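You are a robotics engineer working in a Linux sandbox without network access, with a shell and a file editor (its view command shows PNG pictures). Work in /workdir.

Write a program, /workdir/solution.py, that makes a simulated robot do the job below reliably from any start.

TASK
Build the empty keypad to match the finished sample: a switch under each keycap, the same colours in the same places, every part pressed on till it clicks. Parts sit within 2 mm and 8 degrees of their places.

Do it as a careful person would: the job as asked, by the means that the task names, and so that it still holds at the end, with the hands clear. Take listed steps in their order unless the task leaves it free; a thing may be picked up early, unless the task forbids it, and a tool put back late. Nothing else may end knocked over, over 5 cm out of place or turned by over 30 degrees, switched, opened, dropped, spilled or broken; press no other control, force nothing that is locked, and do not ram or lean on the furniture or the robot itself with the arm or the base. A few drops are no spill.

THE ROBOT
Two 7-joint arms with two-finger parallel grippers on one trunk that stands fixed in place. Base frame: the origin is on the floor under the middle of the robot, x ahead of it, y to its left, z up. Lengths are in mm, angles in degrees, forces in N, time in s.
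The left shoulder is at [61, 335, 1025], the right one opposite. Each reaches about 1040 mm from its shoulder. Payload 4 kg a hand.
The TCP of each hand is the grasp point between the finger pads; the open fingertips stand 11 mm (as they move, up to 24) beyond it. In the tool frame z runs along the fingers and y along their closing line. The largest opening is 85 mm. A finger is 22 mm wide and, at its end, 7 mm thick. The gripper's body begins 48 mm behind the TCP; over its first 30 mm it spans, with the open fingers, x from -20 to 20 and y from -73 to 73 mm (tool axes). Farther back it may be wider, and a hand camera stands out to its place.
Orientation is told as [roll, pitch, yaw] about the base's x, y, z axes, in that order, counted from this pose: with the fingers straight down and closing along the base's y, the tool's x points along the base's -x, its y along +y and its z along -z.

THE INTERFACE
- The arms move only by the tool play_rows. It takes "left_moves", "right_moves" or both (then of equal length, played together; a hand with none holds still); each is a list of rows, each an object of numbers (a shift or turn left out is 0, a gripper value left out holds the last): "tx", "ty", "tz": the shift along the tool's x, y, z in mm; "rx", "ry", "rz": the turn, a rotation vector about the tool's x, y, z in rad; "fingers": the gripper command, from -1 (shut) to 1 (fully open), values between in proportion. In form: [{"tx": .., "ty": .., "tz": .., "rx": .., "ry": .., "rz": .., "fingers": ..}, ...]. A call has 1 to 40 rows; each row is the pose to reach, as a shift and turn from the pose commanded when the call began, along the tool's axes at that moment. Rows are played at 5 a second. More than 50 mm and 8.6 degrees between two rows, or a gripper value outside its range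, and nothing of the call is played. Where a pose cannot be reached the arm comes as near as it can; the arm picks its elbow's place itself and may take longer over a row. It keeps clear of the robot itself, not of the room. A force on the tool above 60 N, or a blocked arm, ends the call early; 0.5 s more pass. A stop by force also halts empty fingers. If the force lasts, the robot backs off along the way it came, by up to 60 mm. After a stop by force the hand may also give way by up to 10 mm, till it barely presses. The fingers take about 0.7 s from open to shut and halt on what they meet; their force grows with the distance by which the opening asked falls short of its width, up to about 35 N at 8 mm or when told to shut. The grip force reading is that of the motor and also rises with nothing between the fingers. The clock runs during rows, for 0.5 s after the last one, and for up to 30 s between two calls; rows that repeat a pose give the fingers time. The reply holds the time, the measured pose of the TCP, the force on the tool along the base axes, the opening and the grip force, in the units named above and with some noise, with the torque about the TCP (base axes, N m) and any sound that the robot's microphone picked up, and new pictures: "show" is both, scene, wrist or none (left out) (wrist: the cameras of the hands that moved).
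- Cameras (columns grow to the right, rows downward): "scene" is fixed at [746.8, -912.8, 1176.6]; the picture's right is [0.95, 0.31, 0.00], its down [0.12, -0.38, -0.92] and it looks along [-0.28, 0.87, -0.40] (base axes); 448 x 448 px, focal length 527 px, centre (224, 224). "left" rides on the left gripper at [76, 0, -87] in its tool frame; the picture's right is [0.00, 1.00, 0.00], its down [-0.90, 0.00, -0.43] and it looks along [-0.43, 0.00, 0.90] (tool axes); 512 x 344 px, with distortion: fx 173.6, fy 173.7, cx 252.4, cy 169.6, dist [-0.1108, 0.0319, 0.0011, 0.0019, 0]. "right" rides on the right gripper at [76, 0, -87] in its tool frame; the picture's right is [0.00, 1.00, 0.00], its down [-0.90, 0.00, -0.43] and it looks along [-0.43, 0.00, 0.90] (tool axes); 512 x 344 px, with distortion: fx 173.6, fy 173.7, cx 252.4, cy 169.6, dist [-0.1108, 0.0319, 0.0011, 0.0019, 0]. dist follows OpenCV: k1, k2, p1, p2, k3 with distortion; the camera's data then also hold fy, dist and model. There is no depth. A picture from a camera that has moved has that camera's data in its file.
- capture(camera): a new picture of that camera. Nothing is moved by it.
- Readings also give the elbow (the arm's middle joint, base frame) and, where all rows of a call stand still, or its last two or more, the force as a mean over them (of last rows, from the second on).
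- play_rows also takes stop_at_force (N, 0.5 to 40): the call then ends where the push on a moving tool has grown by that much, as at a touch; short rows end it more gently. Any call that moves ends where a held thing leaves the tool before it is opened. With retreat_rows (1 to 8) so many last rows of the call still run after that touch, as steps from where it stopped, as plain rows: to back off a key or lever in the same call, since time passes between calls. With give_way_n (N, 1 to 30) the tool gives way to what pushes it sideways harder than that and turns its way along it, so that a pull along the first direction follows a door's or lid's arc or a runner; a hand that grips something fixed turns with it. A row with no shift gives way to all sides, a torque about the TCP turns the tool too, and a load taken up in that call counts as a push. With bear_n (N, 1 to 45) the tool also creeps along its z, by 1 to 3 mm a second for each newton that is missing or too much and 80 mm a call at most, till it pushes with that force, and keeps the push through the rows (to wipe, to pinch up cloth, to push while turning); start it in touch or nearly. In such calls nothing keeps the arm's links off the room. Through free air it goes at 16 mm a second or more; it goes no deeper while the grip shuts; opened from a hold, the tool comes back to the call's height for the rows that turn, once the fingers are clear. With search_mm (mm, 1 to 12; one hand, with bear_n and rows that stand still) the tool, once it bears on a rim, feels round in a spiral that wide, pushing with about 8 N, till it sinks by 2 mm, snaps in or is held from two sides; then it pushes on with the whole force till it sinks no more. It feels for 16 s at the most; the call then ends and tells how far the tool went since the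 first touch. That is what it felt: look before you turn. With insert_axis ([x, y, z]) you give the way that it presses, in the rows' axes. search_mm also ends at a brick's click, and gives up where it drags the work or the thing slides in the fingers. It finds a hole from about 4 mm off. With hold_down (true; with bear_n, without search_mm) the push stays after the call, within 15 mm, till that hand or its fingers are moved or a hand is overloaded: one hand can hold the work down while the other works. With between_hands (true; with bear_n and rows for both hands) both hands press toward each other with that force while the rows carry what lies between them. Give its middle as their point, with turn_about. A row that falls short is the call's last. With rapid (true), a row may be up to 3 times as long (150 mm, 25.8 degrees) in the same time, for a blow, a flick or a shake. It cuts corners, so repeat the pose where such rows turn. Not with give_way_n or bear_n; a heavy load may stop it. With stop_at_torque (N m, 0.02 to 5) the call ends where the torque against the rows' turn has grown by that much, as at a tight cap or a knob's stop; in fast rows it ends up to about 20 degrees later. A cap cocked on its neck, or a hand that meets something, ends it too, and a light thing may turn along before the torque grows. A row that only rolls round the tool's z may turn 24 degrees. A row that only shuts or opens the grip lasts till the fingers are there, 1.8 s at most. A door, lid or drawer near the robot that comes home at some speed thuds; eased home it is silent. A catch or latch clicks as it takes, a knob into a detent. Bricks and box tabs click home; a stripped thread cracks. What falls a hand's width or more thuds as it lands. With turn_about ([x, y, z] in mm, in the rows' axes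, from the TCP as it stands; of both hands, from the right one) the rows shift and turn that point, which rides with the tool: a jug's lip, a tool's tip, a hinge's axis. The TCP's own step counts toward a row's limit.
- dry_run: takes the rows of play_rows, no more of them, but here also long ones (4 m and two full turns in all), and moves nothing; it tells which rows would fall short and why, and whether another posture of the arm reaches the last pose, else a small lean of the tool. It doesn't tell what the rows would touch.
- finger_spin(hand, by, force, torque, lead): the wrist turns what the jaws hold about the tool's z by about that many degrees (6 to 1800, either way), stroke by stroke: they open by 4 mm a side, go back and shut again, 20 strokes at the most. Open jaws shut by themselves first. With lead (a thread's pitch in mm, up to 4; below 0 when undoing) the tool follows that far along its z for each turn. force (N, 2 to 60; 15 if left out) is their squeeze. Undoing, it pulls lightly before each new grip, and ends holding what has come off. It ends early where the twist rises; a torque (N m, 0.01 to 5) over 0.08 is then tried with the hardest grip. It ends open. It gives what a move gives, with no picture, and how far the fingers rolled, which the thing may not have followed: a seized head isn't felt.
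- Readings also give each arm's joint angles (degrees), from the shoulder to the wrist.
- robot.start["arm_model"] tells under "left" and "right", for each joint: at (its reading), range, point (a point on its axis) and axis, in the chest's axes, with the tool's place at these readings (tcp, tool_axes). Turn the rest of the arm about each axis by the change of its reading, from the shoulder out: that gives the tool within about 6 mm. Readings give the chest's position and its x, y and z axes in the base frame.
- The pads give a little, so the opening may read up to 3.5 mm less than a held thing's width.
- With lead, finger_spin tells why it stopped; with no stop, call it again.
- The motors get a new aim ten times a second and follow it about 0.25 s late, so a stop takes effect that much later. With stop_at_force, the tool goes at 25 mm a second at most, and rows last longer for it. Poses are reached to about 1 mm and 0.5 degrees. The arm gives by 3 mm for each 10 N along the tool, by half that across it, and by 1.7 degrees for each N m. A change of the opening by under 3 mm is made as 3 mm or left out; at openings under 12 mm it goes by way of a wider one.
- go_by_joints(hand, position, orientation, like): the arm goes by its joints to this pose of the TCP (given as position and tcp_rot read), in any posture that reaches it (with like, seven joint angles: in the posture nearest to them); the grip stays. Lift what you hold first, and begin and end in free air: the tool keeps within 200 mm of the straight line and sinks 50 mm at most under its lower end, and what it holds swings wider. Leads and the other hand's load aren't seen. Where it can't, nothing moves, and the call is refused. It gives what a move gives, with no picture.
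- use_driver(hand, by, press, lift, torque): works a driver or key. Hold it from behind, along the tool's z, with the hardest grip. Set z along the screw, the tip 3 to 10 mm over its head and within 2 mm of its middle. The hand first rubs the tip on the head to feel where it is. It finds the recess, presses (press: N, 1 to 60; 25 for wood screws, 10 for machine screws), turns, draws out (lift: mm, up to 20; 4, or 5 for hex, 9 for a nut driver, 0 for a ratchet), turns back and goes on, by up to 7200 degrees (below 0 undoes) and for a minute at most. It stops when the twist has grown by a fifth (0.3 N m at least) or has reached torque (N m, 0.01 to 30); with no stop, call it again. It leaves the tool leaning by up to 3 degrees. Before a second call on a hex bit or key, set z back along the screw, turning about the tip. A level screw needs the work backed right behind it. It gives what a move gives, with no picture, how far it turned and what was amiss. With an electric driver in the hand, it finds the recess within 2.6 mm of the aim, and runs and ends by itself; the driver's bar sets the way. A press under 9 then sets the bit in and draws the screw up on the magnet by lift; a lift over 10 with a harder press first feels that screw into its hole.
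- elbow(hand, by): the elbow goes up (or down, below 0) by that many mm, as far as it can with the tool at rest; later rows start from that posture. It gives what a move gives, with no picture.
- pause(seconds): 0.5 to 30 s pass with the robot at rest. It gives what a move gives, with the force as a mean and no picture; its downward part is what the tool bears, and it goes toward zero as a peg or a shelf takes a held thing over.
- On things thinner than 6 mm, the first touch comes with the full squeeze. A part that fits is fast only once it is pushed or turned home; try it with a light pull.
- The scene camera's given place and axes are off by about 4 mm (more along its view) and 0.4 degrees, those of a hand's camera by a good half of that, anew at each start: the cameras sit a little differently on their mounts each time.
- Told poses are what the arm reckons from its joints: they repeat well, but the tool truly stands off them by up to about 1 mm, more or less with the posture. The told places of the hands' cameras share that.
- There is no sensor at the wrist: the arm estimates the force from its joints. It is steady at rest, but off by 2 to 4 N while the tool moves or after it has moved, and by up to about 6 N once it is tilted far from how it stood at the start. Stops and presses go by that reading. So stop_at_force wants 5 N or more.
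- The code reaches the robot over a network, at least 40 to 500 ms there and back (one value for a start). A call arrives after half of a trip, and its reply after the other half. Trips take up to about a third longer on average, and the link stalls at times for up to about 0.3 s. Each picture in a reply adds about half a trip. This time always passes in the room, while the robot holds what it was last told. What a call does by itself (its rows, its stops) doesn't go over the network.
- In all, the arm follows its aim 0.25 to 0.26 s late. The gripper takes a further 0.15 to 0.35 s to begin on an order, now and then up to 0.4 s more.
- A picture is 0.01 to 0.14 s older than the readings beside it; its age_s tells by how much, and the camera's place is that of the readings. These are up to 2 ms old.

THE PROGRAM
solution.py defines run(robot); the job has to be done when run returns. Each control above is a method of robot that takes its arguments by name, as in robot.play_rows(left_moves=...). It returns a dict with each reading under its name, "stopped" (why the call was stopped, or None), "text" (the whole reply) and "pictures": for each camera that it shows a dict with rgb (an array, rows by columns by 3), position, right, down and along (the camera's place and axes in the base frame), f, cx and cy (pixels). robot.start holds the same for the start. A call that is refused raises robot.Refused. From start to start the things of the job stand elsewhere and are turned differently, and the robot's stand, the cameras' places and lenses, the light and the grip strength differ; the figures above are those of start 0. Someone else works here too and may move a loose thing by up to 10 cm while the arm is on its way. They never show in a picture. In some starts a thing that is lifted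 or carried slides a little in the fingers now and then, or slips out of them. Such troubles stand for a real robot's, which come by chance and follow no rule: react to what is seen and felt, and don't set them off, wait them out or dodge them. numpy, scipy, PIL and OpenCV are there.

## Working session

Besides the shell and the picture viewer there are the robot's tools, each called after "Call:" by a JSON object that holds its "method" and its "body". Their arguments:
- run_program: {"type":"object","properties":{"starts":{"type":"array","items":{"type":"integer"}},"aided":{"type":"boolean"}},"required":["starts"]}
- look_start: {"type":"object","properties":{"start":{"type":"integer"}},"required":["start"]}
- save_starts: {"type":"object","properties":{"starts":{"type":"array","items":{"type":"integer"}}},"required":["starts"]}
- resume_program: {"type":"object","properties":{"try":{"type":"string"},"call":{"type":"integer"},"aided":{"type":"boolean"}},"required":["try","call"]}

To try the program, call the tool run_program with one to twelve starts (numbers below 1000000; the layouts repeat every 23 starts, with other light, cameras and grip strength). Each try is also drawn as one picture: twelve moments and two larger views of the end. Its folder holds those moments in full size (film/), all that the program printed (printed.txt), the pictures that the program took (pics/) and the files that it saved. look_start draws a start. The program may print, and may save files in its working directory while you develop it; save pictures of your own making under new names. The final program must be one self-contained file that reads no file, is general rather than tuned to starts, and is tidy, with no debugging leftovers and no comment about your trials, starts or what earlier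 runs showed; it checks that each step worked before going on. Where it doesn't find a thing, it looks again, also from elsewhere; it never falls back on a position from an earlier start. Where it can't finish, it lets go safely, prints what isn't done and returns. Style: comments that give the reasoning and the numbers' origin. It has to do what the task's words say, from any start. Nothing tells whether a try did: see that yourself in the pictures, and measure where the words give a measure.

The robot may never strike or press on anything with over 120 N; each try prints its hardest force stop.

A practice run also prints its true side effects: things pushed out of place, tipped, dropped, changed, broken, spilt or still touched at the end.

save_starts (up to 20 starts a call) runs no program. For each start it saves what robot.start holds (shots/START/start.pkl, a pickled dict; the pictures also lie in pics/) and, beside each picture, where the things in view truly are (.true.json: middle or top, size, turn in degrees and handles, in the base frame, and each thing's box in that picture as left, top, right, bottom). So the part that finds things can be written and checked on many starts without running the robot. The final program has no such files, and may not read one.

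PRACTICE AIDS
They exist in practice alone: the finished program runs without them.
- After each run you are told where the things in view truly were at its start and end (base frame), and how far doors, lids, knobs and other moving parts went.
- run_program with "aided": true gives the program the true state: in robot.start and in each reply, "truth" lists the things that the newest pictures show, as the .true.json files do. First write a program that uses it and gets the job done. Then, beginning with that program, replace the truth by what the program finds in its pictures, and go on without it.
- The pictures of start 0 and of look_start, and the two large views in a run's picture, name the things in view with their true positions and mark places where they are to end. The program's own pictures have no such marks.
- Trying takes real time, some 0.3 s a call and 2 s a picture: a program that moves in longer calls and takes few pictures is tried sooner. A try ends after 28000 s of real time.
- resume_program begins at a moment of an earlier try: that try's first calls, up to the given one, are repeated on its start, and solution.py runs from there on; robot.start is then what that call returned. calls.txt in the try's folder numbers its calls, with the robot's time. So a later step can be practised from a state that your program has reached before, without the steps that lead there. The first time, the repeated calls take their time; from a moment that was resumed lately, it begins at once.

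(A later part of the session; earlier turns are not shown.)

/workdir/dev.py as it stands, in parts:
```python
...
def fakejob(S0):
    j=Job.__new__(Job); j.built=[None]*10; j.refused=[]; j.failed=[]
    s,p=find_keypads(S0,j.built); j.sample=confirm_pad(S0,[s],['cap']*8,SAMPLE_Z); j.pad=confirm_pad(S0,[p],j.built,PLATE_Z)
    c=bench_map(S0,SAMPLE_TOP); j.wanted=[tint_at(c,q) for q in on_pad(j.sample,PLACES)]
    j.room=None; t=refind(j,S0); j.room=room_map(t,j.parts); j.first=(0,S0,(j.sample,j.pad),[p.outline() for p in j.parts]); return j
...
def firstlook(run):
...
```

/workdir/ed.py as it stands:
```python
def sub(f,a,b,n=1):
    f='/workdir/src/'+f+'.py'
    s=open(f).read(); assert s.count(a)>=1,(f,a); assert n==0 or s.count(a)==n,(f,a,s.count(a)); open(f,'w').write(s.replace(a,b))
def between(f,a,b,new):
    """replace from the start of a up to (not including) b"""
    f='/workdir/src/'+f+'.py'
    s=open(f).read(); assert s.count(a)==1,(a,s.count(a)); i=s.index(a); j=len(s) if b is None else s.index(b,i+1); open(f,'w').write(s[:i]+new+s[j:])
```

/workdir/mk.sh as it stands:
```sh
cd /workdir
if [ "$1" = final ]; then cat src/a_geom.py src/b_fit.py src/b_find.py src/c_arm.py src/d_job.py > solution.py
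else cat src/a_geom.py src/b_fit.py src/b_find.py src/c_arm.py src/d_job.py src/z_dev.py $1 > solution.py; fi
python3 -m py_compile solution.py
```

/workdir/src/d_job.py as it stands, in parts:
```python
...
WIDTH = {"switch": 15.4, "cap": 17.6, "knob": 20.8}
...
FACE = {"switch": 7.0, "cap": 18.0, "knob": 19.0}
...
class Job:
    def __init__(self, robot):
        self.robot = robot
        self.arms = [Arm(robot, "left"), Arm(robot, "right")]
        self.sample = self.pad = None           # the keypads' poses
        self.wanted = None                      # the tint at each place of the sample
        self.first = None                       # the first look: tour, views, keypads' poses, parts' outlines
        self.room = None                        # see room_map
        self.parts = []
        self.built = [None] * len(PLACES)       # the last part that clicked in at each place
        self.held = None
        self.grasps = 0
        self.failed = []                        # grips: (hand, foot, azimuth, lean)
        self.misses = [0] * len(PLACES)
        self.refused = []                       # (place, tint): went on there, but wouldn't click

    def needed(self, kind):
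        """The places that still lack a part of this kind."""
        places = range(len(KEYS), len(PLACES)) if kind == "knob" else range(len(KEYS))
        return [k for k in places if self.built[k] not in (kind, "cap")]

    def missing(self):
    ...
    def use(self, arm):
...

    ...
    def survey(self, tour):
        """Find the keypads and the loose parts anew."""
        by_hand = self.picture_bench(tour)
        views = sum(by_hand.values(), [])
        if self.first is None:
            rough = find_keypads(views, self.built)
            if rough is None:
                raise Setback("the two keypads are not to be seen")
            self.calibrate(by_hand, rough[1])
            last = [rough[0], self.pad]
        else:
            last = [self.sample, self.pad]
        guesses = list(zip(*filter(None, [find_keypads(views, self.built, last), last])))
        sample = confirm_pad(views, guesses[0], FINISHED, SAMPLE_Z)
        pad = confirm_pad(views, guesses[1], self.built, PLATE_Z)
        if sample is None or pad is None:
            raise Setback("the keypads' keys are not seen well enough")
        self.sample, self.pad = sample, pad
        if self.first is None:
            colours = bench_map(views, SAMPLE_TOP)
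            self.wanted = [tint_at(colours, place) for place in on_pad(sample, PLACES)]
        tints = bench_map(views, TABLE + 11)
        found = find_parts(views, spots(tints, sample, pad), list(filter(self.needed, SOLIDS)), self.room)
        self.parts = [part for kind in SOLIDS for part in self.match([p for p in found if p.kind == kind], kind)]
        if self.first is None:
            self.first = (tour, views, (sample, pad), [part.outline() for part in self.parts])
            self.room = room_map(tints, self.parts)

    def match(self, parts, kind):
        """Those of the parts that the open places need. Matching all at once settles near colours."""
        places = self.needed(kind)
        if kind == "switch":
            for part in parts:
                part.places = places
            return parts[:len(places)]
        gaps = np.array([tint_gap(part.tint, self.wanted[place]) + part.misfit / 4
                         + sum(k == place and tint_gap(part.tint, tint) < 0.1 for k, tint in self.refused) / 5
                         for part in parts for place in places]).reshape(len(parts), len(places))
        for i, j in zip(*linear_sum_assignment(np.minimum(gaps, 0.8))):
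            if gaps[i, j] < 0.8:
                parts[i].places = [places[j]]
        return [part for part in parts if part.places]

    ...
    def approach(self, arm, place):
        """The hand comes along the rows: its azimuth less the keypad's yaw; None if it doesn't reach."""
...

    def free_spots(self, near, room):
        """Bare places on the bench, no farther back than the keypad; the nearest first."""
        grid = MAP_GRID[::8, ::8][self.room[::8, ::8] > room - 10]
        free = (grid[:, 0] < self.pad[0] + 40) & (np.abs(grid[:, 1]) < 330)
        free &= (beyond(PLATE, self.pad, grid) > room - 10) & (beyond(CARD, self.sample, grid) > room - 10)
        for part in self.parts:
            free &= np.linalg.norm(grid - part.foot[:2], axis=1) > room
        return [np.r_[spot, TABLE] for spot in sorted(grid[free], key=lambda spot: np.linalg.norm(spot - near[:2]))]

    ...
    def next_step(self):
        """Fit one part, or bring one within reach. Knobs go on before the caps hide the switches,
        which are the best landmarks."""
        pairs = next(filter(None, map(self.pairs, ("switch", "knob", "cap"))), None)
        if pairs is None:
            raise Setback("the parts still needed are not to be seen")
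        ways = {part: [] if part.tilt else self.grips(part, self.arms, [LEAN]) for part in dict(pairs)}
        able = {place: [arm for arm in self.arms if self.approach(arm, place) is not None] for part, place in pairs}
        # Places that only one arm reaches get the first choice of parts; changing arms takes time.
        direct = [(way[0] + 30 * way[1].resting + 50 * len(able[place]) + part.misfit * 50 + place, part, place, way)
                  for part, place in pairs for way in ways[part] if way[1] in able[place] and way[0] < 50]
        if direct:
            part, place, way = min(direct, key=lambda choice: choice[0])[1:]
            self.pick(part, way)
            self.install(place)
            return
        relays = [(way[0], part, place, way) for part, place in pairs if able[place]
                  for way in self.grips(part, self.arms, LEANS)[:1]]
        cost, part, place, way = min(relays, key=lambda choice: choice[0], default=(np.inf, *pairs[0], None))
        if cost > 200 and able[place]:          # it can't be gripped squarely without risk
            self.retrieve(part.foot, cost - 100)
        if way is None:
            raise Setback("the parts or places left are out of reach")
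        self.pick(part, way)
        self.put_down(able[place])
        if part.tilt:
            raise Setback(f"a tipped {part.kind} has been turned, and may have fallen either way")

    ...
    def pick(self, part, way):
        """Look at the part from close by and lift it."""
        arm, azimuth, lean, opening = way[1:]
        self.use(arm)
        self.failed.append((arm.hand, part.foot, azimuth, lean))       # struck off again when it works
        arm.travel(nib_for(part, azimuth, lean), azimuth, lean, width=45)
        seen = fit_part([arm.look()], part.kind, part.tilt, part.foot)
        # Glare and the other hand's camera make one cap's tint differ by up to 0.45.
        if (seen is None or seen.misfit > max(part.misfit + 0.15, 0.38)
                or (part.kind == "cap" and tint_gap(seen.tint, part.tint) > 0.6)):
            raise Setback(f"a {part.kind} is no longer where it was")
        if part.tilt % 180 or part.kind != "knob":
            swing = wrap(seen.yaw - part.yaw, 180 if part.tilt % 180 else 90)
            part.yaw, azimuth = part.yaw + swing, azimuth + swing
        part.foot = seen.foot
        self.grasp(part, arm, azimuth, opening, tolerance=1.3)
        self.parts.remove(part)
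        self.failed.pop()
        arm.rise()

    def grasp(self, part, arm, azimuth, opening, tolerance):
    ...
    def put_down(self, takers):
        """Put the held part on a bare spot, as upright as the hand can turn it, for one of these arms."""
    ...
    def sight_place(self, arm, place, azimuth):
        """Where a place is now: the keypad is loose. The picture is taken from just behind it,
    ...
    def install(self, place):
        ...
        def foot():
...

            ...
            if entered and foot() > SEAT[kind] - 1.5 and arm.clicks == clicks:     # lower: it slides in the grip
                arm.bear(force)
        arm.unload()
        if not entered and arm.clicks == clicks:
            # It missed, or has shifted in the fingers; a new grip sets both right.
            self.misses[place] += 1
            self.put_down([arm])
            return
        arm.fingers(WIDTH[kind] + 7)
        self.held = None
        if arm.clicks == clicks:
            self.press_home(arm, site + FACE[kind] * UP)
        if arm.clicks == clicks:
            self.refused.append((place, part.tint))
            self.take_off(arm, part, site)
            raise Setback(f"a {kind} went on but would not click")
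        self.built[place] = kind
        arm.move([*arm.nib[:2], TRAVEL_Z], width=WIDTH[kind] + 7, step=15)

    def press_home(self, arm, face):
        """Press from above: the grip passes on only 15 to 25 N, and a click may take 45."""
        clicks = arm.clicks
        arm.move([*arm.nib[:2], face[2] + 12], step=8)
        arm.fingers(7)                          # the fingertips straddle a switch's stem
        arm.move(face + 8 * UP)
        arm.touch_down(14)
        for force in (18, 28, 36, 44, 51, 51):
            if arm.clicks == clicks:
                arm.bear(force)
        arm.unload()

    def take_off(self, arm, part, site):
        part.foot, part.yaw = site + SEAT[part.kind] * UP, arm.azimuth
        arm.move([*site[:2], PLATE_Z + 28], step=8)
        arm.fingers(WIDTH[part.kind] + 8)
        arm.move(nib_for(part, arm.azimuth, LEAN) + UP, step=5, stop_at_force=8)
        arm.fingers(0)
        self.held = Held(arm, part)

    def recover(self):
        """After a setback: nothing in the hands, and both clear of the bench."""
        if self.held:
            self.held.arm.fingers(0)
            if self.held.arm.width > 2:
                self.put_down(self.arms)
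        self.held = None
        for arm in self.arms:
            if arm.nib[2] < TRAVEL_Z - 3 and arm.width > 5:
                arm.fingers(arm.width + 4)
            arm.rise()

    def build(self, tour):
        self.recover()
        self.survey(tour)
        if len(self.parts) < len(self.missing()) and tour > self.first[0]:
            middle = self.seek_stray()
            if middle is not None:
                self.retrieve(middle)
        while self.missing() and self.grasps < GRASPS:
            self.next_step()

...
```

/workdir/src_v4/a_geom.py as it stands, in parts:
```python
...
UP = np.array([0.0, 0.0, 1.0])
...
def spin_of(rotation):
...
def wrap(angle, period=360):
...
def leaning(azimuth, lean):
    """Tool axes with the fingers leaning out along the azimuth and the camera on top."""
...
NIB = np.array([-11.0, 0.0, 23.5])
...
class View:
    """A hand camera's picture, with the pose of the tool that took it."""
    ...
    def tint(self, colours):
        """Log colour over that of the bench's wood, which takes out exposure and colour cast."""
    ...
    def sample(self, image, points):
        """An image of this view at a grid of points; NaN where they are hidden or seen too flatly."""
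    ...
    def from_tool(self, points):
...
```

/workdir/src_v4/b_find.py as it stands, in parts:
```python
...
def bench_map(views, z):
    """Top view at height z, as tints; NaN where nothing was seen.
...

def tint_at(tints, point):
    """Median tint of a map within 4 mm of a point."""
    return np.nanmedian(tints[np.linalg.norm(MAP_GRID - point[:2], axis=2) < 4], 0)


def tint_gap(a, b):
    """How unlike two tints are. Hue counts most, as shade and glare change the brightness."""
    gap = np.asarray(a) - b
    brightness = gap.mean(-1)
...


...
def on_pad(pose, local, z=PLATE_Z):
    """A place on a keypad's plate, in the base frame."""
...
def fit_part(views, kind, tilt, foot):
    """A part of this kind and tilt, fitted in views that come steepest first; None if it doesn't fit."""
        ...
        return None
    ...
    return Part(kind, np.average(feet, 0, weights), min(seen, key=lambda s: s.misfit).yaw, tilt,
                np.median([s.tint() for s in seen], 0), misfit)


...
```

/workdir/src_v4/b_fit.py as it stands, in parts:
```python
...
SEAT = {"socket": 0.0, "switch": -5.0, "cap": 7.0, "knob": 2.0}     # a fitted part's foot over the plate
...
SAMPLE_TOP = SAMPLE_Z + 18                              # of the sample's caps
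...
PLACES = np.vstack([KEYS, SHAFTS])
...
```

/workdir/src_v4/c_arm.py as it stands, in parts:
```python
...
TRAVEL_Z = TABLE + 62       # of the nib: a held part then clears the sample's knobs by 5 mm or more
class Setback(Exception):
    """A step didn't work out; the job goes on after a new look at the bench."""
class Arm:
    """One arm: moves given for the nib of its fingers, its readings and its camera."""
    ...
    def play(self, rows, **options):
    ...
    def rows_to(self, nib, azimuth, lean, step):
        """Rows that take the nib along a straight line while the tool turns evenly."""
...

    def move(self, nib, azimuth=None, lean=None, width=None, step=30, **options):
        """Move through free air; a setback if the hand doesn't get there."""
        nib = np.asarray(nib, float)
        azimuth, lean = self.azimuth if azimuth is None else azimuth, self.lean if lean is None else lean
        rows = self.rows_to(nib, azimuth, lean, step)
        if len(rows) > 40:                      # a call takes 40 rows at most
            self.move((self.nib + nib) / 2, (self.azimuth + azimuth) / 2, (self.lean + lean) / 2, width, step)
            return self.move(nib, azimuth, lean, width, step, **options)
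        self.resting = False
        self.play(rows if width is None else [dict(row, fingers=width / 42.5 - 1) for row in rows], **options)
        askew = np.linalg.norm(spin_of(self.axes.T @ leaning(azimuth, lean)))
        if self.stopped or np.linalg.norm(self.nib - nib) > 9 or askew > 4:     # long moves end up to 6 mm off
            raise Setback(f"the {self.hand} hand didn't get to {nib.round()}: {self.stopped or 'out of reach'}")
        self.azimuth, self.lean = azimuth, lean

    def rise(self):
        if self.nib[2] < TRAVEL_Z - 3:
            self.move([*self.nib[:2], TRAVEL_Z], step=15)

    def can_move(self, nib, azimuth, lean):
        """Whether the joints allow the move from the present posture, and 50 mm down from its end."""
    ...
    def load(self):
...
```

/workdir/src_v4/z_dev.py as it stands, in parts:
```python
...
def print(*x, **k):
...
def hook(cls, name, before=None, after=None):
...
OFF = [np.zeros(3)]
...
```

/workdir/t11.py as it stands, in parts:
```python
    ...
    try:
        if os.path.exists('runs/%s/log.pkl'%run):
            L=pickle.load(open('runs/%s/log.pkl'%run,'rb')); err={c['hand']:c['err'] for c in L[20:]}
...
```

```bash
cd /workdir; cat runs/026_start18/printed.txt | cut -c1-200 | head -80; ls runs/026_start18; head -5 runs/026_start18/calls.txt; wc -l runs/026_start18/calls.txt; grep -n -B14 "didn't get to" runs/020_start25/exp.txt | cut -c1-200 | head -60
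```

```text
Setback: the right hand didn't get to [726.  -5. 796.]: stopped in row 2 (right hand): the held thing left the tool; the commanded pose is now the measured one
Setback: the right hand didn't get to [727.  -3. 812.]: out of reach
Setback: the right hand didn't get to [726.  -5. 812.]: out of reach
Setback: the right hand didn't get to [728.  -3. 812.]: out of reach
Setback: the right hand didn't get to [726.  -3. 812.]: out of reach
Setback: the right hand didn't get to [727.  -2. 812.]: out of reach
Setback: the right hand didn't get to [726.  -3. 812.]: out of reach
Setback: the right hand didn't get to [725.  -5. 812.]: out of reach
Setback: the right hand didn't get to [724.  -2. 812.]: out of reach
Setback: the right hand didn't get to [723.  -4. 812.]: out of reach
Setback: the right hand didn't get to [726.  -3. 812.]: out of reach
Setback: the right hand didn't get to [723.  -2. 812.]: out of reach
Setback: a cap went on but would not click
Setback: the right hand didn't get to [726.  -2. 812.]: out of reach
Setback: the right hand didn't get to [724.  -5. 812.]: out of reach
Setback: the right hand didn't get to [725.  -4. 812.]: out of reach
Setback: the right hand didn't get to [722.  -8. 812.]: out of reach
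Setback: the right hand didn't get to [724.  -7. 812.]: out of reach
Setback: the right hand didn't get to [722.  -6. 812.]: out of reach
Setback: the right hand didn't get to [726.  -4. 812.]: out of reach
Setback: the right hand didn't get to [727.  -3. 812.]: out of reach
Setback: the right hand didn't get to [724.  -7. 798.]: out of reach
Setback: a stray part has been put in the open
Setback: the left hand didn't get to [664.  -5. 812.]: stopped in row 5 (left hand): the held thing left the tool; the commanded pose is now the measured one
Setback: a tipped cap has been turned, and may have fallen either way
Setback: the right hand didn't get to [719.  -4. 812.]: out of reach
Setback: the right hand didn't get to [649.  18. 812.]: stopped in row 5 (right hand): the held thing left the tool; the commanded pose is now the measured one
Setback: the right hand didn't get to [720.  -1. 812.]: out of reach
Setback: the right hand didn't get to [719.  -4. 812.]: out of reach
Setback: the right hand didn't get to [720.  -3. 812.]: out of reach
Setback: the right hand didn't get to [719.  -2. 812.]: out of reach
Setback: the right hand didn't get to [647.  14. 812.]: stopped in row 25 (right hand): the held thing left the tool; the commanded pose is now the measured one
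Setback: the right hand didn't get to [720.  -5. 812.]: out of reach
Setback: the right hand didn't get to [716.  -0. 812.]: out of reach
Setback: the right hand didn't get to [718.  -3. 812.]: out of reach
Setback: the right hand didn't get to [718.  -1. 798.]: out of reach
Setback: the parts still needed are not to be seen
Setback: the parts still needed are not to be seen
Setback: the parts still needed are not to be seen
Setback: the parts still needed are not to be seen
Not done: the cap at place 2, the cap at place 6
calls.txt
film
film.png
pics
printed.txt
solution.py
1 6.5 s go_by_joints
2 13.1 s go_by_joints
3 13.4 s dry_run
4 15.6 s play_rows
5 16.8 s play_rows
5116 runs/026_start18/calls.txt
1-survey 0 pad [749.73 -94.8    0.03] sample [ 775.34 -376.31  -12.3 ] err [array([ 6.17, -3.04, -7.22, -1.01, -1.48, -0.38]), array([-1.56, -0.39, -0.31, -0.65, -0.13, -0.02])] call 42
2-   switch (741,149 0.10) (780,76 0.13) (596,178 0.13) (614,46 0.14) (630,-57 0.15) (785,260 0.16) (588,-68 0.19) (738,199 0.23)
3-   cap (783,-272 0.07) (589,-301 0.08) (659,-118 0.10) (681,1 0.11) (595,-255 0.12) (592,-130 0.12) (566,-460 0.19) (779,16 0.20)
4-   knob (623,127 0.24) (641,169 0.29)
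5-  time wall 161 cpu 27 sim 128 [('look', 18, 30), ('move', 20, 53), ('sim', 0, 0)]
6-pick switch [740.98 149.14] 29 t0 right cost 2 az 29 lean 45 open 27 call 42 pic 18
7:!! Setback: the right hand didn't get to [741. 149. 812.]: out of reach
--
153-    touch [-66.8  39.6 -18.1] F[1. 1. 0.]
154-   put down [660. -68. 750.] yaw -60 tilt 0
155-  time wall 1243 cpu 196 sim 1045 [('look', 97, 147), ('move', 317, 707), ('sim', 0, 0)]
156-pick switch [660. -68.] -60 t0 left cost 1 az -60 lean 45 open 27 call 428 pic 97
157-   picked [659.24 -67.64] misfit 0.12 w 15.6 hang 6.7
158-   held [-1.64 -1.6   0.01] 0.18
159-   place 5 pad [745.96 -95.39   1.34] (4, 0, '0.14')
160-    touch [-0.1 -0.  -0.3] F[-0. -1. -2.]
161-     bear 5 [-0.1 -0.1 -0.2] F[0. 0. 3.]
162-     bear 8 [ 0.1 -0.1 -0.3] F[-2.  1.  8.]
163-     bear 8 [ 0.  -0.2 -0.3] F[-1. -1.  7.]
164-     bear 11 [ 0.1 -0.2 -0.3] F[-2.  1. 10.]
165-     bear 14 [ 0.2 -0.3 -0.3] F[-2.  1. 13.]
166-     bear 0 [-0.4 -0.3 -0.3] F[ 1. -1.  2.]
167:!! Setback: the left hand didn't get to [ 726. -107.  812.]: out of reach
--
183-     bear 20 [-0.9  0.1 -4.9] F[-2.  0. 19.]
184-     bear 0 [-0.8  0.  -4.9] F[ 3. -0.  2.]
185-     bear 0 [-0.8  0.1 -4.9] F[ 3. -1. -0.]
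186-  time wall 1465 cpu 235 sim 1232 [('look', 115, 172), ('move', 375, 828), ('sim', 0, 0)]
187-pick switch [785.09 258.69] 7 t0 left cost 6 az 7 lean 45 open 27 call 505 pic 115
188-   picked [784.61 258.11] misfit 0.06 w 15.2 hang 6.9
189-DROP switch [ 702.66 -128.85  812.  ] lean 45 call 514
190-!! Setback: test drop
191-survey 5 pad [746.14 -95.42   1.19] sample [ 775.61 -376.2   -12.41] err [array([ 6.17, -3.04, -7.22, -1.01, -1.48, -0.38]), array([-1.56, -0.39, -0.31, -0.65, -0.13, -0.02])] call 541
192-   switch (680,-120 t90 0.16)
193-   cap (783,-271 0.08) (589,-301 0.09) (592,-130 0.10) (595,-256 0.10) (682,1 0.13) (566,-460 0.13) (658,-117 0.14) (780,16 0.16)
194-   knob (641,169 0.24) (623,127 0.24)
195-  time wall 1587 cpu 279 sim 1320 [('look', 128, 188), ('move', 396, 875), ('sim', 0, 0)]
196-pick switch [ 679.8  -120.01] 342 t90 left cost 143 az -18 lean 15 open 21 call 541 pic 128
197:!! Setback: the left hand didn't get to [ 676. -120.  752.]: stopped in row 6 (left hand): the force on the tool changed by as much as was asked; the commanded pose now lies on the row's line, as 
```

```bash
cd /workdir; export OMP_NUM_THREADS=1; timeout 300 python3 t12.py
```

```text
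now caps [-0.01  0.17  0.2   0.21  0.27] med 0.34 knobs 0.85 worstgap 0.49
median tops caps [0.02 0.15 0.17 0.25 0.25] med 0.36 knobs 0.69 worstgap 0.53
median fit3 caps [-0.02  0.17  0.2   0.21  0.26] med 0.34 knobs 0.87 worstgap 0.49
darkest tops caps [0.2  0.25 0.36 0.36 0.37] med 0.47 knobs 1.33 worstgap 0.34
darkest fit3 caps [0.24 0.24 0.27 0.3  0.33] med 0.46 knobs 1.24 worstgap 0.33
min tops caps [0.2  0.25 0.33 0.38 0.38] med 0.49 knobs 1.33 worstgap 0.34
min fit3 caps [0.24 0.24 0.27 0.3  0.33] med 0.45 knobs 1.24 worstgap 0.33
dark2 tops caps [0.18 0.26 0.32 0.32 0.37] med 0.45 knobs 0.83 worstgap 0.41
dark2 fit3 caps [0.26 0.26 0.28 0.31 0.32] med 0.42 knobs 0.82 worstgap 0.40
q25 tops caps [0.1  0.22 0.27 0.27 0.32] med 0.42 knobs 1.10 worstgap 0.34
q25 fit3 caps [0.25 0.28 0.29 0.3  0.3 ] med 0.42 knobs 1.10 worstgap 0.29
vivid tops caps [0.19 0.2  0.28 0.31 0.33] med 0.42 knobs 1.12 worstgap 0.36
vivid fit3 caps [0.22 0.23 0.24 0.24 0.3 ] med 0.41 knobs 1.19 worstgap 0.36
pairs caps [0.17 0.23 0.27 0.29 0.31] med 0.39 knobs 0.14 worstgap 0.28
```

```bash
cd /workdir; awk '$2>1040 && $2<1130' runs/020_start25/calls.txt; grep -n -B14 -A3 "didn't get to" runs/021_start27/exp.txt | cut -c1-220 | head -60
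```

```text
543 1041.6 s play_rows
544 1043.0 s play_rows
545 1044.9 s play_rows
546 1045.3 s dry_run
547 1046.9 s play_rows
548 1048.2 s play_rows
549 1050.1 s play_rows
550 1052.2 s play_rows
551 1053.7 s play_rows
552 1055.5 s play_rows
553 1055.9 s dry_run
554 1058.0 s play_rows
555 1059.2 s play_rows
556 1059.9 s dry_run
557 1061.6 s play_rows
558 1062.9 s play_rows
559 1064.4 s play_rows
560 1066.3 s play_rows
561 1068.4 s play_rows
562 1071.5 s play_rows
563 1074.5 s play_rows
564 1077.6 s play_rows
565 1080.7 s play_rows
566 1083.7 s play_rows
567 1085.2 s play_rows
568 1087.0 s play_rows
569 1088.1 s play_rows
570 1089.2 s play_rows
571 1089.5 s dry_run
572 1091.2 s play_rows
573 1092.8 s play_rows
574 1096.4 s play_rows
575 1097.8 s play_rows
576 1099.7 s play_rows
577 1100.1 s dry_run
578 1105.1 s play_rows
579 1106.3 s play_rows
580 1106.9 s dry_run
581 1109.1 s play_rows
582 1110.4 s play_rows
583 1110.9 s dry_run
584 1113.2 s play_rows
585 1114.5 s play_rows
586 1115.0 s dry_run
587 1117.3 s play_rows
588 1118.5 s play_rows
589 1119.1 s dry_run
590 1121.3 s play_rows
591 1122.6 s play_rows
592 1123.2 s dry_run
593 1125.4 s play_rows
594 1126.7 s play_rows
595 1127.2 s dry_run
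177-      [call 484 t=1003] ['heard: snap'] [718.23  34.95 771.7 ] 20.8
178-     bear 26 [-1.4 -1.8 -1.3] F[-0.  1. 20.]
179-     bear 0 [-1.5 -1.9 -1.3] F[1. 2. 2.]
180-  time wall 1500 cpu 146 sim 1007 [('look', 121, 197), ('move', 351, 930), ('sim', 0, 0)]
181-pick knob [567.8  132.17] -3 t0 right cost 1 az 42 lean 45 open 33 call 487 pic 121
182-   picked [568.04 131.69] misfit 0.10 w 20.8 hang 4.7
183-DROP knob [680.29  51.64 812.  ] lean 30 call 494
184-!! Setback: test drop
185-survey 6 pad [696.92 106.42  -0.12] sample [ 727.13 -109.88    0.45] err [array([ 0.99, -1.51,  2.24,  0.31, -0.08,  0.11]), array([ 0.19, -1.82,  2.3 , -0.18, -0.06,  0.21])] call 523
186-   switch 
187-   cap (620,34 0.05) (595,-203 0.07) (625,-50 0.07) (609,98 0.07) (582,-263 0.08) (561,-150 0.08) (533,-24 0.09) (685,-266 0.10)
188-   knob 
189-STRAY [690.   50.5 774. ] pic 146
190-   rough [690.   50.5 768. ] left -75.0 60 26.8
191:!! Setback: the left hand didn't get to [690.  50. 773.]: stopped in row 6 (left hand): the force on the tool changed by as much as was asked; the commanded pose now lies on the row's line, as far along as the tool g
192-survey 7 pad [697.04 106.25  -0.11] sample [ 726.98 -109.67    0.52] err [array([ 0.99, -1.51,  2.24,  0.31, -0.08,  0.11]), array([ 0.19, -1.82,  2.3 , -0.18, -0.06,  0.21])] call 584
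193-   switch 
194-   cap (620,35 0.05) (625,-50 0.05) (583,-263 0.06) (685,-266 0.06) (595,-203 0.07) (561,-151 0.07) (533,-24 0.08) (609,98 0.10)
--
326-   knob 
327-STRAY [705.  40. 774.] pic 316
328-  time wall 3097 cpu 262 sim 2179 [('look', 316, 491), ('move', 726, 1914), ('sim', 0, 0)]
329-pick cap [577.32 107.87] 30 t0 right cost 2 az 30 lean 45 open 30 call 1085 pic 316
330-   picked [577.8  107.62] misfit 0.04 w 17.7 hang 2.9
331-   held [0.43 0.63 0.  ] 0.10
332-   place 0 pad [697.1  105.84   0.06] (2, 0, '0.09')
333-    touch [0.7 0.3 7.6] F[-3. -1.  1.]
334-     bear 14 [0.4 0.1 7.5] F[-2.  1.  9.]
335-     bear 20 [0.4 0.1 7.3] F[-2.  1. 16.]
336-      [call 1102 t=2215] ['heard: snap'] [717.74 143.05 777.4 ] 17.7
337-     bear 26 [0.1 0.3 6.5] F[-3. -1. 24.]
338-     bear 0 [0.2 0.4 6.5] F[0. 1. 5.]
339-     bear 0 [0.1 0.6 6.3] F[0. 1. 1.]
340:!! Setback: the right hand didn't get to [718. 143. 812.]: out of reach
341-survey 13 pad [696.37 105.8    0.03] sample [ 726.89 -109.74    0.55] err [array([ 0.99, -1.51,  2.24,  0.31, -0.08,  0.11]), array([ 0.19, -1.82,  2.3 , -0.18, -0.06,  0.21])] call 1136
342-   switch 
343-   cap 
```

```bash
cd /workdir; cat > x_rise.py <<'E'

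def run(robot):
    a = Arm(robot, "left")
    print(robot.start["text"][:1500])
    print(a.nib, a.azimuth, a.lean)
    r = a.play([{}, {}]); print(r["text"][:900]); print(a.nib)
    nib = np.r_[a.nib[:2], TRAVEL_Z]
    r = a.play(a.rows_to(nib, a.azimuth, a.lean, 15)); print(r["text"][:1500])
    print(a.nib - nib, spin_of(a.axes.T @ leaning(a.azimuth, a.lean)))
    r = a.play([{}, {}]); print(r["text"][:900]); print(a.nib - nib)
E
cat src/a_geom.py src/b_fit.py src/b_find.py src/c_arm.py src/d_job.py x_rise.py > solution.py
```

```text
(no output)
```

Call:
{"method": "resume_program", "body": {"try": "020_start25", "call": 567}}

```text
start 25: the program ran to its end; ended at 1090 s after 3 calls; force stops 0; side effects: pad switch6 is still touched; picture: runs/027_start25/film.png
truly, at the start (base frame, mm): key switch middle [737.0, 200.0, 758.0], turned 113.0 degrees; key switch middle [588.0, -67.0, 758.0], turned 1.0 degrees; key switch middle [595.0, 178.0, 758.0], turned -152.0 degrees; key switch middle [630.0, -56.0, 758.0], turned -67.0 degrees; key switch middle [613.0, 47.0, 758.0], turned 90.0 degrees; key switch middle [784.0, 260.0, 758.0], turned -172.0 degrees; key switch middle [740.0, 150.0, 758.0], turned -61.0 degrees; key switch middle [780.0, 77.0, 758.0], turned 33.0 degrees; green keycap middle [592.0, -130.0, 756.0], turned -101.0 degrees; white keycap middle [567.0, -459.0, 756.0], turned 129.0 degrees; red keycap middle [590.0, -300.0, 756.0], turned -171.0 degrees; blue keycap middle [783.0, -270.0, 756.0], turned -34.0 degrees; orange keycap middle [596.0, -255.0, 756.0], turned -167.0 degrees; purple keycap middle [659.0, -117.0, 756.0], turned -38.0 degrees; yellow keycap middle [682.0, 2.0, 756.0], turned -15.0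 degrees; black keycap middle [779.0, 16.0, 756.0], turned 0.0 degrees
truly, at the end (base frame, mm): key switch middle [725.0, -82.0, 771.0], turned -179.0 degrees; key switch middle [768.0, -131.0, 771.0], turned 1.0 degrees; key switch middle [766.0, -56.0, 771.0], turned -89.0 degrees; key switch middle [767.0, -106.0, 771.0], turned 3.0 degrees; key switch middle [767.0, -81.0, 771.0], turned 91.0 degrees; key switch middle [784.0, 260.0, 758.0], turned -172.0 degrees; key switch middle [725.0, -105.0, 808.0], turned -89.0 degrees; key switch middle [724.0, -57.0, 771.0], turned 91.0 degrees; green keycap middle [592.0, -130.0, 756.0], turned -101.0 degrees; white keycap middle [567.0, -459.0, 756.0], turned 129.0 degrees; red keycap middle [590.0, -300.0, 756.0], turned -171.0 degrees; blue keycap middle [783.0, -270.0, 756.0], turned -34.0 degrees; orange keycap middle [596.0, -255.0, 756.0], turned -167.0 degrees; purple keycap middle [659.0, -117.0, 756.0], turned -38.0 degrees; yellow keycap middle [682.0, 2.0, 756.0], turned -15.0 degrees; black keycap middle [779.0, 16.0, 756.0], turned 0.0 degrees
0, 45.2, 90.5]
left_contact_force: [2.2, -1.6, 5.1]
left_mean force: [2.24, -1.51, 5.12]
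left_torque: [0.22, -0.15, 0.18]
left_width: 15.2
left_gripper_force: 29.5
left_joint angles: [6.1, 79.4, -44.6, 39.2, -0.1, 52.7, 78.0]
left_elbow: [471.1, 293.0, 1106.0]
right_position: [444.5, -500.2, 985.0]
right_tcp_rot: [-0.2, 15.0, -179.9]
right_contact_force: [-0.7, 0.0, -0.5]
right_mean force: [-0.7, 0.03, -0.42]
right_torque: [-0.08, -0.57, 0.03]
right_width: 22.3
right_gripper_force: 0.1
right_joint angles: [-30.9, 10.4, -1.5, 109.1, -9.7, 47.9, 35.3]
right_elbow: [121.9, -374.0, 1439.0]
left joints allow a turn about the tool's z of: [110.0, -270.0]
chest position: [0.1, -0.2, 1024.8]
chest axes: [[1.0, 0.0, 0.0001], [0.0, 1.0, 0.0], [-0.0001, 0.0, 1.0]]
[ 726.38796882 -106.8174776   774.43833997]
time_s: 1088.1
left_position: [724.8, -97.9, 831.4]
left_tcp_rot: [1.0, 44.8, 91.9]
left_contact_force: [0.4, -0.8, -1.0]
left_torque: [0.13, 0.05, 0.21]
left_width: 15.2
left_gripper_force: 29.9
left_joint angles: [6.8, 77.2, -44.1, 36.9, -0.5, 57.1, 75.1]
left_elbow: [467.0, 288.0, 1122.8]
right_position: [444.6, -500.2, 985.0]
right_tcp_rot: [-0.2, 15.0, -179.8]
right_contact_force: [-0.6, 0.0, -0.4]
right_torque: [-0.08, -0.54, 0.03]
right_width: 22.3
right_gripper_force: 0.0
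right_joint angles: [-30.9, 10.4, -1.5, 109.1, -9.7, 47.9, 35.3]
right_elbow: [121.9, -374.0, 1439.0]
left joints allow a turn about the tool's z of: [110.0, -270.0]
chest position: [0.2, -0.2, 1024.8]
chest axes: [[1.0, 0.0, 0.0], [0.0, 1.0, 0.0], [0.0, 0.0, 1.0]]
[-1.70773048  0.157587   -5.02334895] [0.51178828 0.40008328 0.49167455]
time_s: 1089.4
left_position: [724.9, -97.9, 830.8]
left_tcp_rot: [1.1, 44.9, 91.9]
left_contact_force: [0.6, -1.2, -0.2]
left_mean force: [0.71, -1.13, -0.18]
left_torque: [0.24, 0.06, 0.17]
left_width: 15.2
left_gripper_force: 30.1
left_joint angles: [6.8, 77.2, -44.1, 37.0, -0.5, 57.0, 75.1]
left_elbow: [467.1, 289.1, 1121.8]
right_position: [444.6, -500.2, 985.0]
right_tcp_rot: [-0.2, 15.0, -179.8]
right_contact_force: [-0.6, -0.1, -0.4]
right_mean force: [-0.65, -0.03, -0.39]
right_torque: [-0.07, -0.55, 0.03]
right_width: 22.3
right_gripper_force: 0.2
right_joint angles: [-30.9, 10.4, -1.5, 109.1, -9.7, 47.9, 35.3]
right_elbow: [121.9, -374.0, 1439.0]
left joints allow a turn about the tool's z of: [110.0, -270.0]
chest position: [0.2, -0.2, 1024.8]
chest axes: [[1.0, 0.0, 0.0], [0.0, 1.0, 0.0], [0.0, 0.0, 1.0]]
[-1.64732101  0.1141676  -5.60750581]
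```

```bash
cd /workdir; cat > e1.py <<'E'
from ed import *
between('b_find','def tint_at(tints, point):','def tint_gap(a, b):','''def tint_at(views, point):
    """Tint of a level face within 3 mm of a point; NaN if no view shows it.

    Glare only adds light, and may do so in most of the views, so the darkest one is the truest."""
    face = point + np.mgrid[-3:4:2, -3:4:2, :1].T[0]
    return np.fmin.reduce([np.median(view.sample(view.tint(view.rgb), face), (0, 1)) for view in views])


''')
sub('b_find','''                np.median([s.tint() for s in seen], 0), misfit)''','''                np.min([s.tint() for s in seen], 0), misfit)        # the darkest, as in tint_at''')
sub('d_job','''            colours = bench_map(views, SAMPLE_TOP)
            self.wanted = [tint_at(colours, place) for place in on_pad(sample, PLACES)]
''','''            self.wanted = [tint_at(views, top) for top in on_pad(sample, PLACES, SAMPLE_TOP)]
            if np.isnan(self.wanted).any():
                raise Setback("the sample's colours are not all to be seen")
''')
between('c_arm','    def move(self, nib, azimuth=None','    def rise(self):','''    def move(self, nib, azimuth=None, lean=None, width=None, step=30, **options):
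        """Move through free air; a setback if the hand doesn't get there."""
        nib = np.asarray(nib, float)
        azimuth, lean = self.azimuth if azimuth is None else azimuth, self.lean if lean is None else lean
        if len(self.rows_to(nib, azimuth, lean, step)) > 40:        # a call takes 40 rows at most
            self.move((self.nib + nib) / 2, (self.azimuth + azimuth) / 2, (self.lean + lean) / 2, width, step)
            return self.move(nib, azimuth, lean, width, step, **options)
        self.resting = False
        fingers = {} if width is None else {"fingers": width / 42.5 - 1}
        for attempt in range(2):                # rows count from the commanded pose, which a push leaves behind
            self.play([{**row, **fingers} for row in self.rows_to(nib, azimuth, lean, step)], **options)
            if self.stopped:
                break
            askew = np.linalg.norm(spin_of(self.axes.T @ leaning(azimuth, lean)))
            if np.linalg.norm(self.nib - nib) < 9 and askew < 4:    # long moves end up to 6 mm off
                self.azimuth, self.lean = azimuth, lean
                return
        raise Setback(f"the {self.hand} hand didn't get to {nib.round()}: {self.stopped or 'out of reach'}")

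''')
E
python3 e1.py; grep -n "rows_to" src/*.py | head -20; python3 -c "
import numpy as np
print(np.mgrid[-3:4:2, -3:4:2, :1].T[0].shape, np.mgrid[-3:4:2, -3:4:2, :1].T[0][0], np.__version__)
import warnings; warnings.simplefilter('error'); print(np.median(np.full((4,4,3),np.nan,np.float32),(0,1)))"
```

```text
src/c_arm.py:54:    def rows_to(self, nib, azimuth, lean, step):
src/c_arm.py:73:        if len(self.rows_to(nib, azimuth, lean, step)) > 40:        # a call takes 40 rows at most
src/c_arm.py:79:            self.play([{**row, **fingers} for row in self.rows_to(nib, azimuth, lean, step)], **options)
src/c_arm.py:94:        rows = self.rows_to(nib, azimuth, lean, 30)
src/c_arm.py:95:        rows = rows[::-1][::len(rows) // 39 + 1][::-1] + self.rows_to(nib - 50 * UP, azimuth, lean, 30)[-1:]
src/c_arm.py:105:            self.play(self.rows_to(high, self.azimuth, self.lean, 30))
(4, 4, 3) [[-3 -3  0]
 [-1 -3  0]
 [ 1 -3  0]
 [ 3 -3  0]] 2.3.5
[nan nan nan]
```

```bash
cd /workdir; cat > e1.py <<'E'
from ed import *
sub('d_job','''        self.held = None
        self.grasps = 0
''','''        self.held = None
        self.unseated = None                    # (arm, part, place): let go of there, but not yet clicked
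        self.grasps = 0
''')
between('d_job','''        arm.fingers(WIDTH[kind] + 7)
        self.held = None
''','''    def press_home(self, arm, face):''','''        self.held = None
        if arm.clicks == clicks:
            self.unseated = (arm, part, place)
            arm.fingers(WIDTH[kind] + 7)
            if not self.press_home(arm, site + FACE[kind] * UP, clicks):
                raise Setback(f"a {kind} went on but would not click")
        self.built[place], self.unseated = kind, None
        arm.fingers(WIDTH[kind] + 7)
        arm.rise()

''')
E
grep -n "fingers(WIDTH\[kind\] + 7)" -B3 -A12 src/d_job.py | head -60
```

```text
426-            self.misses[place] += 1
427-            self.put_down([arm])
428-            return
429:        arm.fingers(WIDTH[kind] + 7)
430-        self.held = None
431-        if arm.clicks == clicks:
432-            self.press_home(arm, site + FACE[kind] * UP)
433-        if arm.clicks == clicks:
434-            self.refused.append((place, part.tint))
435-            self.take_off(arm, part, site)
436-            raise Setback(f"a {kind} went on but would not click")
437-        self.built[place] = kind
438-        arm.move([*arm.nib[:2], TRAVEL_Z], width=WIDTH[kind] + 7, step=15)
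439-
440-    def press_home(self, arm, face):
441-        """Press from above: the grip passes on only 15 to 25 N, and a click may take 45."""
```

```bash
cd /workdir; cat > e1.py <<'E'
from ed import *
sub('d_job','''        self.held = None
        self.grasps = 0
''','''        self.held = None
        self.unseated = None                    # (part, place): let go of there, but not clicked in
        self.grasps = 0
''')
between('d_job','''        arm.fingers(WIDTH[kind] + 7)
        self.held = None
''','''    def press_home(self, arm, face):''','''        arm.fingers(WIDTH[kind] + 7)
        self.held, self.unseated = None, (part, place)
        if arm.clicks == clicks:
            self.press_home(arm, site + FACE[kind] * UP)
        if arm.clicks > clicks:
            self.built[place], self.unseated = kind, None
        arm.move([*arm.nib[:2], TRAVEL_Z], width=WIDTH[kind] + 7, step=15)
        if self.unseated:
            self.refused.append((place, part.tint))
            raise Setback(f"a {kind} went on but would not click")

''')
between('d_job','''    def take_off(self, arm, part, site):''','''    def recover(self):''','''    def take_off(self, part, place):
        """Put a part that wouldn't click back on the bench: it may be the wrong one."""
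        for arm in self.able(place)[:1]:
            self.use(arm)
            arm.fingers(WIDTH[part.kind] + 7)
            part.yaw = wrap(self.pad[2] + self.approach(arm, place))
            part.foot = self.sight_place(arm, place, part.yaw) + (SEAT[part.kind] + 1) * UP
            self.unseated = None
            self.grasp(part, arm, part.yaw, WIDTH[part.kind] + 7, tolerance=1.3)
            arm.move(arm.nib + 15 * UP, step=5)
            self.put_down([arm])
            raise Setback(f"a {part.kind} has been taken off again")

''')
sub('d_job','''    def free_spots(self, near, room):''','''    def able(self, place):
        """The arms that can work at a place."""
        return [arm for arm in self.arms if self.approach(arm, place) is not None]

    def free_spots(self, near, room):''')
sub('d_job','''        able = {place: [arm for arm in self.arms if self.approach(arm, place) is not None] for part, place in pairs}
''','''        able = {place: self.able(place) for part, place in pairs}
''')
sub('d_job','''        self.survey(tour)
        if len(self.parts)''','''        self.survey(tour)
        if self.unseated:
            self.take_off(*self.unseated)
        if len(self.parts)''')
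E
python3 e1.py; sed -i 's/c=bench_map(S0,SAMPLE_TOP); j.wanted=\[tint_at(c,q) for q in on_pad(j.sample,PLACES)\]/j.wanted=[tint_at(S0,q) for q in on_pad(j.sample,PLACES,SAMPLE_TOP)]/' dev.py; grep -n "tint_at" dev.py src/*.py
cat > t13.py <<'E'
from dev import *
# margins of the matching, and the close look's gap, with the present code
for run in sys.argv[1:]:
    try:
        close=[]
        if os.path.exists('runs/%s/log.pkl'%run):
            L=pickle.load(open('runs/%s/log.pkl'%run,'rb')); err={c['hand']:c['err'] for c in L[20:]}
            mk=lambda c:View(c['pic'],c['at'],c['axes'],c['width'],np.array(err.get(c['hand'],np.zeros(6))))
            S=[mk(c) for c in L[:12]]; close=[mk(c) for c in L if c['tag']=='pick']; del L
        else: S,err=firstlook(run)
        j=fakejob(S); o=[]
        for kind,pl in (('cap',list(range(8))),('knob',[8,9])):
            P=[p for p in j.parts if p.kind==kind]
            G=np.array([[tint_gap(p.tint,j.wanted[k]) for k in pl] for p in P]); a=[pl.index(p.places[0]) for p in P]
            base=sum(G[i,k] for i,k in enumerate(a)); m=[]
            for i,k in enumerate(a):
                H=G.copy(); H[i,k]=9; x,c=linear_sum_assignment(H); m.append(H[x,c].sum()-base)
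            o.append('%s n%d margin %.2f gap %.2f'%(kind,len(P),min(m),max(G[i,k] for i,k in enumerate(a))))
        g=[]
        for p in j.parts:
            if p.kind=='cap':
                for v in close:
                    if np.linalg.norm((v.from_tool(NIB)-p.foot)[:2])<6:
                        s=fit_part([v],'cap',0,p.foot)
                        if s: g.append(tint_gap(s.tint,p.tint))
                        break
        print(run,*o,'close',np.sort(g)[::-1][:3], [(p.places[0],*p.foot[:2].round().astype(int).tolist()) for p in j.parts if p.kind=='cap' and p.places[0] in (1,5)] if run=='026_start18' else '',flush=True)
    except Exception as e: print(run,'ERR',repr(e),flush=True)
E
export OMP_NUM_THREADS=1; ls runs | grep -v "02[7]" | tail -36 > o1.txt; (timeout 550 python3 t13.py $(head -18 o1.txt) > o2.txt &) ; timeout 550 python3 t13.py $(tail -18 o1.txt); cat o2.txt
```

```text
dev.py:24:    j.wanted=[tint_at(S0,q) for q in on_pad(j.sample,PLACES,SAMPLE_TOP)]
src/b_find.py:24:def tint_at(views, point):
src/b_find.py:265:                np.min([s.tint() for s in seen], 0), misfit)        # the darkest, as in tint_at
src/d_job.py:131:            self.wanted = [tint_at(views, top) for top in on_pad(sample, PLACES, SAMPLE_TOP)]
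021_start27 cap n8 margin 0.44 gap 0.10 knob n2 margin 1.62 gap 0.05 close [0.18 0.15 0.12] 
021_start28 cap n8 margin 0.56 gap 0.27 knob n2 margin 1.70 gap 0.04 close [0.27 0.13 0.11] 
021_start29 cap n8 margin 0.55 gap 0.16 knob n2 margin 1.48 gap 0.16 close [0.17 0.16 0.12] 
022_start25 ERR IndexError('index 0 is out of bounds for axis 0 with size 0')
023_start25 ERR IndexError('index 0 is out of bounds for axis 0 with size 0')
024_start48 cap n8 margin 0.37 gap 0.21 knob n2 margin 1.59 gap 0.12 close [] 
024_start49 cap n8 margin 0.24 gap 0.21 knob n2 margin 1.49 gap 0.10 close [] 
025_start12 cap n8 margin 0.33 gap 0.31 knob n2 margin 1.54 gap 0.13 close [] 
025_start13 cap n8 margin 0.46 gap 0.13 knob n2 margin 1.61 gap 0.14 close [] 
025_start14 cap n8 margin 0.44 gap 0.20 knob n2 margin 1.49 gap 0.21 close [] 
025_start15 cap n8 margin 0.60 gap 0.21 knob n2 margin 1.49 gap 0.15 close [] 
025_start16 cap n8 margin 0.40 gap 0.17 knob n2 margin 1.67 gap 0.10 close [] 
026_start17 cap n8 margin 0.37 gap 0.18 knob n2 margin 1.56 gap 0.17 close [] 
026_start18 cap n8 margin 0.55 gap 0.22 knob n2 margin 1.55 gap 0.11 close [] [(1, 580, 12), (5, 635, -182)]
026_start19 cap n8 margin 0.24 gap 0.26 knob n2 margin 1.24 gap 0.23 close [] 
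026_start20 cap n8 margin 0.52 gap 0.15 knob n2 margin 1.59 gap 0.07 close [] 
026_start21 cap n8 margin 0.50 gap 0.16 knob n2 margin 1.54 gap 0.14 close [] 
026_start22 cap n8 margin 0.30 gap 0.29 knob n2 margin 1.65 gap 0.05 close [] 
016_start0 ERR IndexError('index 0 is out of bounds for axis 0 with size 0')
017_start1 cap n8 margin 0.35 gap 0.19 knob n2 margin 1.54 gap 0.15 close [0.23 0.2  0.15] 
017_start10 cap n8 margin 0.57 gap 0.15 knob n2 margin 1.27 gap 0.29 close [0.17 0.16 0.16] 
017_start11 cap n8 margin 0.44 gap 0.24 knob n2 margin 1.69 gap 0.07 close [0.2  0.2  0.16] 
017_start5 cap n8 margin 0.45 gap 0.28 knob n2 margin 1.49 gap 0.10 close [0.32 0.28 0.25] 
017_start6 cap n8 margin 0.49 gap 0.18 knob n2 margin 1.49 gap 0.17 close [0.21 0.18 0.12] 
017_start7 cap n8 margin 0.27 gap 0.22 knob n2 margin 1.69 gap 0.10 close [0.3  0.27 0.24] 
017_start8 cap n8 margin 0.57 gap 0.16 knob n2 margin 1.63 gap 0.08 close [0.23 0.19 0.16] 
017_start9 cap n8 margin 0.51 gap 0.08 knob n2 margin 1.72 gap 0.04 close [0.19 0.13 0.08] 
018_start23 cap n8 margin 0.42 gap 0.17 knob n2 margin 1.30 gap 0.21 close [0.2  0.13 0.09] 
018_start26 cap n8 margin 0.48 gap 0.10 knob n2 margin 1.49 gap 0.20 close [0.14 0.12 0.09] 
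019_start23 cap n8 margin 0.42 gap 0.17 knob n2 margin 1.31 gap 0.20 close [] 
019_start26 cap n8 margin 0.48 gap 0.10 knob n2 margin 1.49 gap 0.20 close [] 
020_start24 cap n8 margin 0.50 gap 0.16 knob n2 margin 1.48 gap 0.13 close [0.3  0.15 0.15] 
020_start25 cap n8 margin 0.39 gap 0.17 knob n1 margin 0.46 gap 0.33 close [0.31 0.21 0.18] 
020_start28 cap n8 margin 0.53 gap 0.22 knob n2 margin 1.69 gap 0.06 close [] 
020_start33 cap n8 margin 0.55 gap 0.17 knob n2 margin 1.27 gap 0.32 close [0.18 0.17 0.14] 
021_start25 cap n8 margin 0.41 gap 0.17 knob n2 margin 1.30 gap 0.33 close [0.27 0.22 0.19] 
```

```bash
cd /workdir; export OMP_NUM_THREADS=1; head -c 600 runs/016_start0/exp.txt; echo; head -3 runs/016_start0/calls.txt; ls runs/016_start0 runs/022_start25 | head -20; cat > t14.py <<'E'
from dev import *
import traceback
for run in ('016_start0','022_start25'):
    L=pickle.load(open('runs/%s/log.pkl'%run,'rb')); print(run,len(L),[c['tag'] for c in L[:14]])
    err={c['hand']:c['err'] for c in L[20:]}
    mk=lambda c:View(c['pic'],c['at'],c['axes'],c['width'],np.array(err.get(c['hand'],np.zeros(6))))
    try: j=fakejob([mk(c) for c in L[:12]]); print(len(j.parts))
    except Exception: traceback.print_exc()
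E
timeout 200 python3 t14.py
```

```text
['stopped', 'text', 'time_s', 'left_position', 'left_tcp_rot', 'left_contact_force', 'left_torque', 'left_width', 'left_gripper_force', 'left_joint angles', 'left_elbow', 'right_position', 'right_tcp_rot', 'right_contact_force', 'right_torque', 'right_width', 'right_gripper_force', 'right_joint angles', 'right_elbow', 'chest position', 'chest axes', 'truth', 'pictures']
(600, 100) -60 45 [-26  55 -49 109 -21   3  83] [363.2, 488.9, 1270.1]  
(600, 100) -20 45 [-10  52 -52 122 -46 -46  60] [384.0, 393.0, 1285.0]  
(600, 100) 30 45 [ 18  58 -47  97 -87 -79  44] [400.0, 230.0, 1253.1]  
(600, 100
1 6.3 s go_by_joints
2 12.7 s go_by_joints
3 13.1 s dry_run
runs/016_start0:
calls.txt
exp.txt
film
film.png
log.pkl
pics
printed.txt
solution.py

runs/022_start25:
calls.txt
film
film.png
printed.txt
solution.py
016_start0 0 []Traceback (most recent call last):
  File "/workdir/t14.py", line 7, in <module>
    try: j=fakejob([mk(c) for c in L[:12]]); print(len(j.parts))
           ~~~~~~~^^^^^^^^^^^^^^^^^^^^^^^^^
  File "/workdir/dev.py", line 23, in fakejob
    s,p=find_keypads(S0,j.built); j.sample=confirm_pad(S0,[s],['cap']*8,SAMPLE_Z); j.pad=confirm_pad(S0,[p],j.built,PLATE_Z)
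        ~~~~~~~~~~~~^^^^^^^^^^^^
  File "<string>", line 54, in find_keypads
  File "<string>", line 20, in bench_map
    return arr[_make_along_axis_idx(arr_shape, indices, axis)]
           ~~~^^^^^^^^^^^^^^^^^^^^^^^^^^^^^^^^^^^^^^^^^^^^^^^^
IndexError: index 0 is out of bounds for axis 0 with size 0
Traceback (most recent call last):
  File "/workdir/t14.py", line 4, in <module>
    L=pickle.load(open('runs/%s/log.pkl'%run,'rb')); print(run,len(L),[c['tag'] for c in L[:14]])
                  ~~~~^^^^^^^^^^^^^^^^^^^^^^^^^^^^
FileNotFoundError: [Errno 2] No such file or directory: 'runs/022_start25/log.pkl'
```

```bash
cd /workdir; cat > e1.py <<'E'
from ed import *
sub('d_job','''        self.refused = []                       # (place, tint): went on there, but wouldn't click
''','''        self.refused = []                       # (place, foot): the part put back here wouldn't click there
''')
sub('d_job','''sum(k == place and tint_gap(part.tint, tint) < 0.1 for k, tint in self.refused) / 5''','''sum(k == place and np.linalg.norm(part.foot - at) < 12 for k, at in self.refused) / 5''')
sub('d_job','''            self.refused.append((place, part.tint))
''','')
sub('d_job','''            self.put_down([arm])
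            raise Setback(f"a {part.kind} has been taken off again")''','''            self.put_down([arm])
            self.refused.append((place, self.parts[-1].foot))
            raise Setback(f"a {part.kind} has been taken off again")''')
sub('d_job',"make one cap's tint differ by up to 0.45.","make one cap's tint differ by up to 0.4.")
E
python3 e1.py; cat > x_swap.py <<'E'

# experiment: mix up two colours, to try taking a wrong part off again
_match = Job.match
DONE = []
def match(job, parts, kind):
    if not DONE:
        DONE.append(1)
        for a, b in ((1, 5), (8, 9)):
            wa, wb = job.wanted[a], job.wanted[b]
            s = 0.5 + 0.035 / tint_gap(wa, wb)
            job.wanted[a], job.wanted[b] = (1 - s) * wa + s * wb, s * wa + (1 - s) * wb
    return _match(job, parts, kind)
Job.match = match
hook(Job, 'take_off', before=lambda j, p, k: P('TAKE OFF', p.kind, k, 'call', CALLS[0] - 2))
E
sh mk.sh x_swap.py; awk 'length>120' src/*.py | grep -v "hook\|P(\|LOG" | head
```

```text
    h = [l for l in reply['text'].splitlines() if l.startswith('heard') or (l.startswith('stopped') and 'as much as was asked' not in l)]
    t = _time.time(); r = _play(self, rows, **o); e = TIMES['look' if 'show' in o else 'move']; e[0] += 1; e[1] += _time.time() - t
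```

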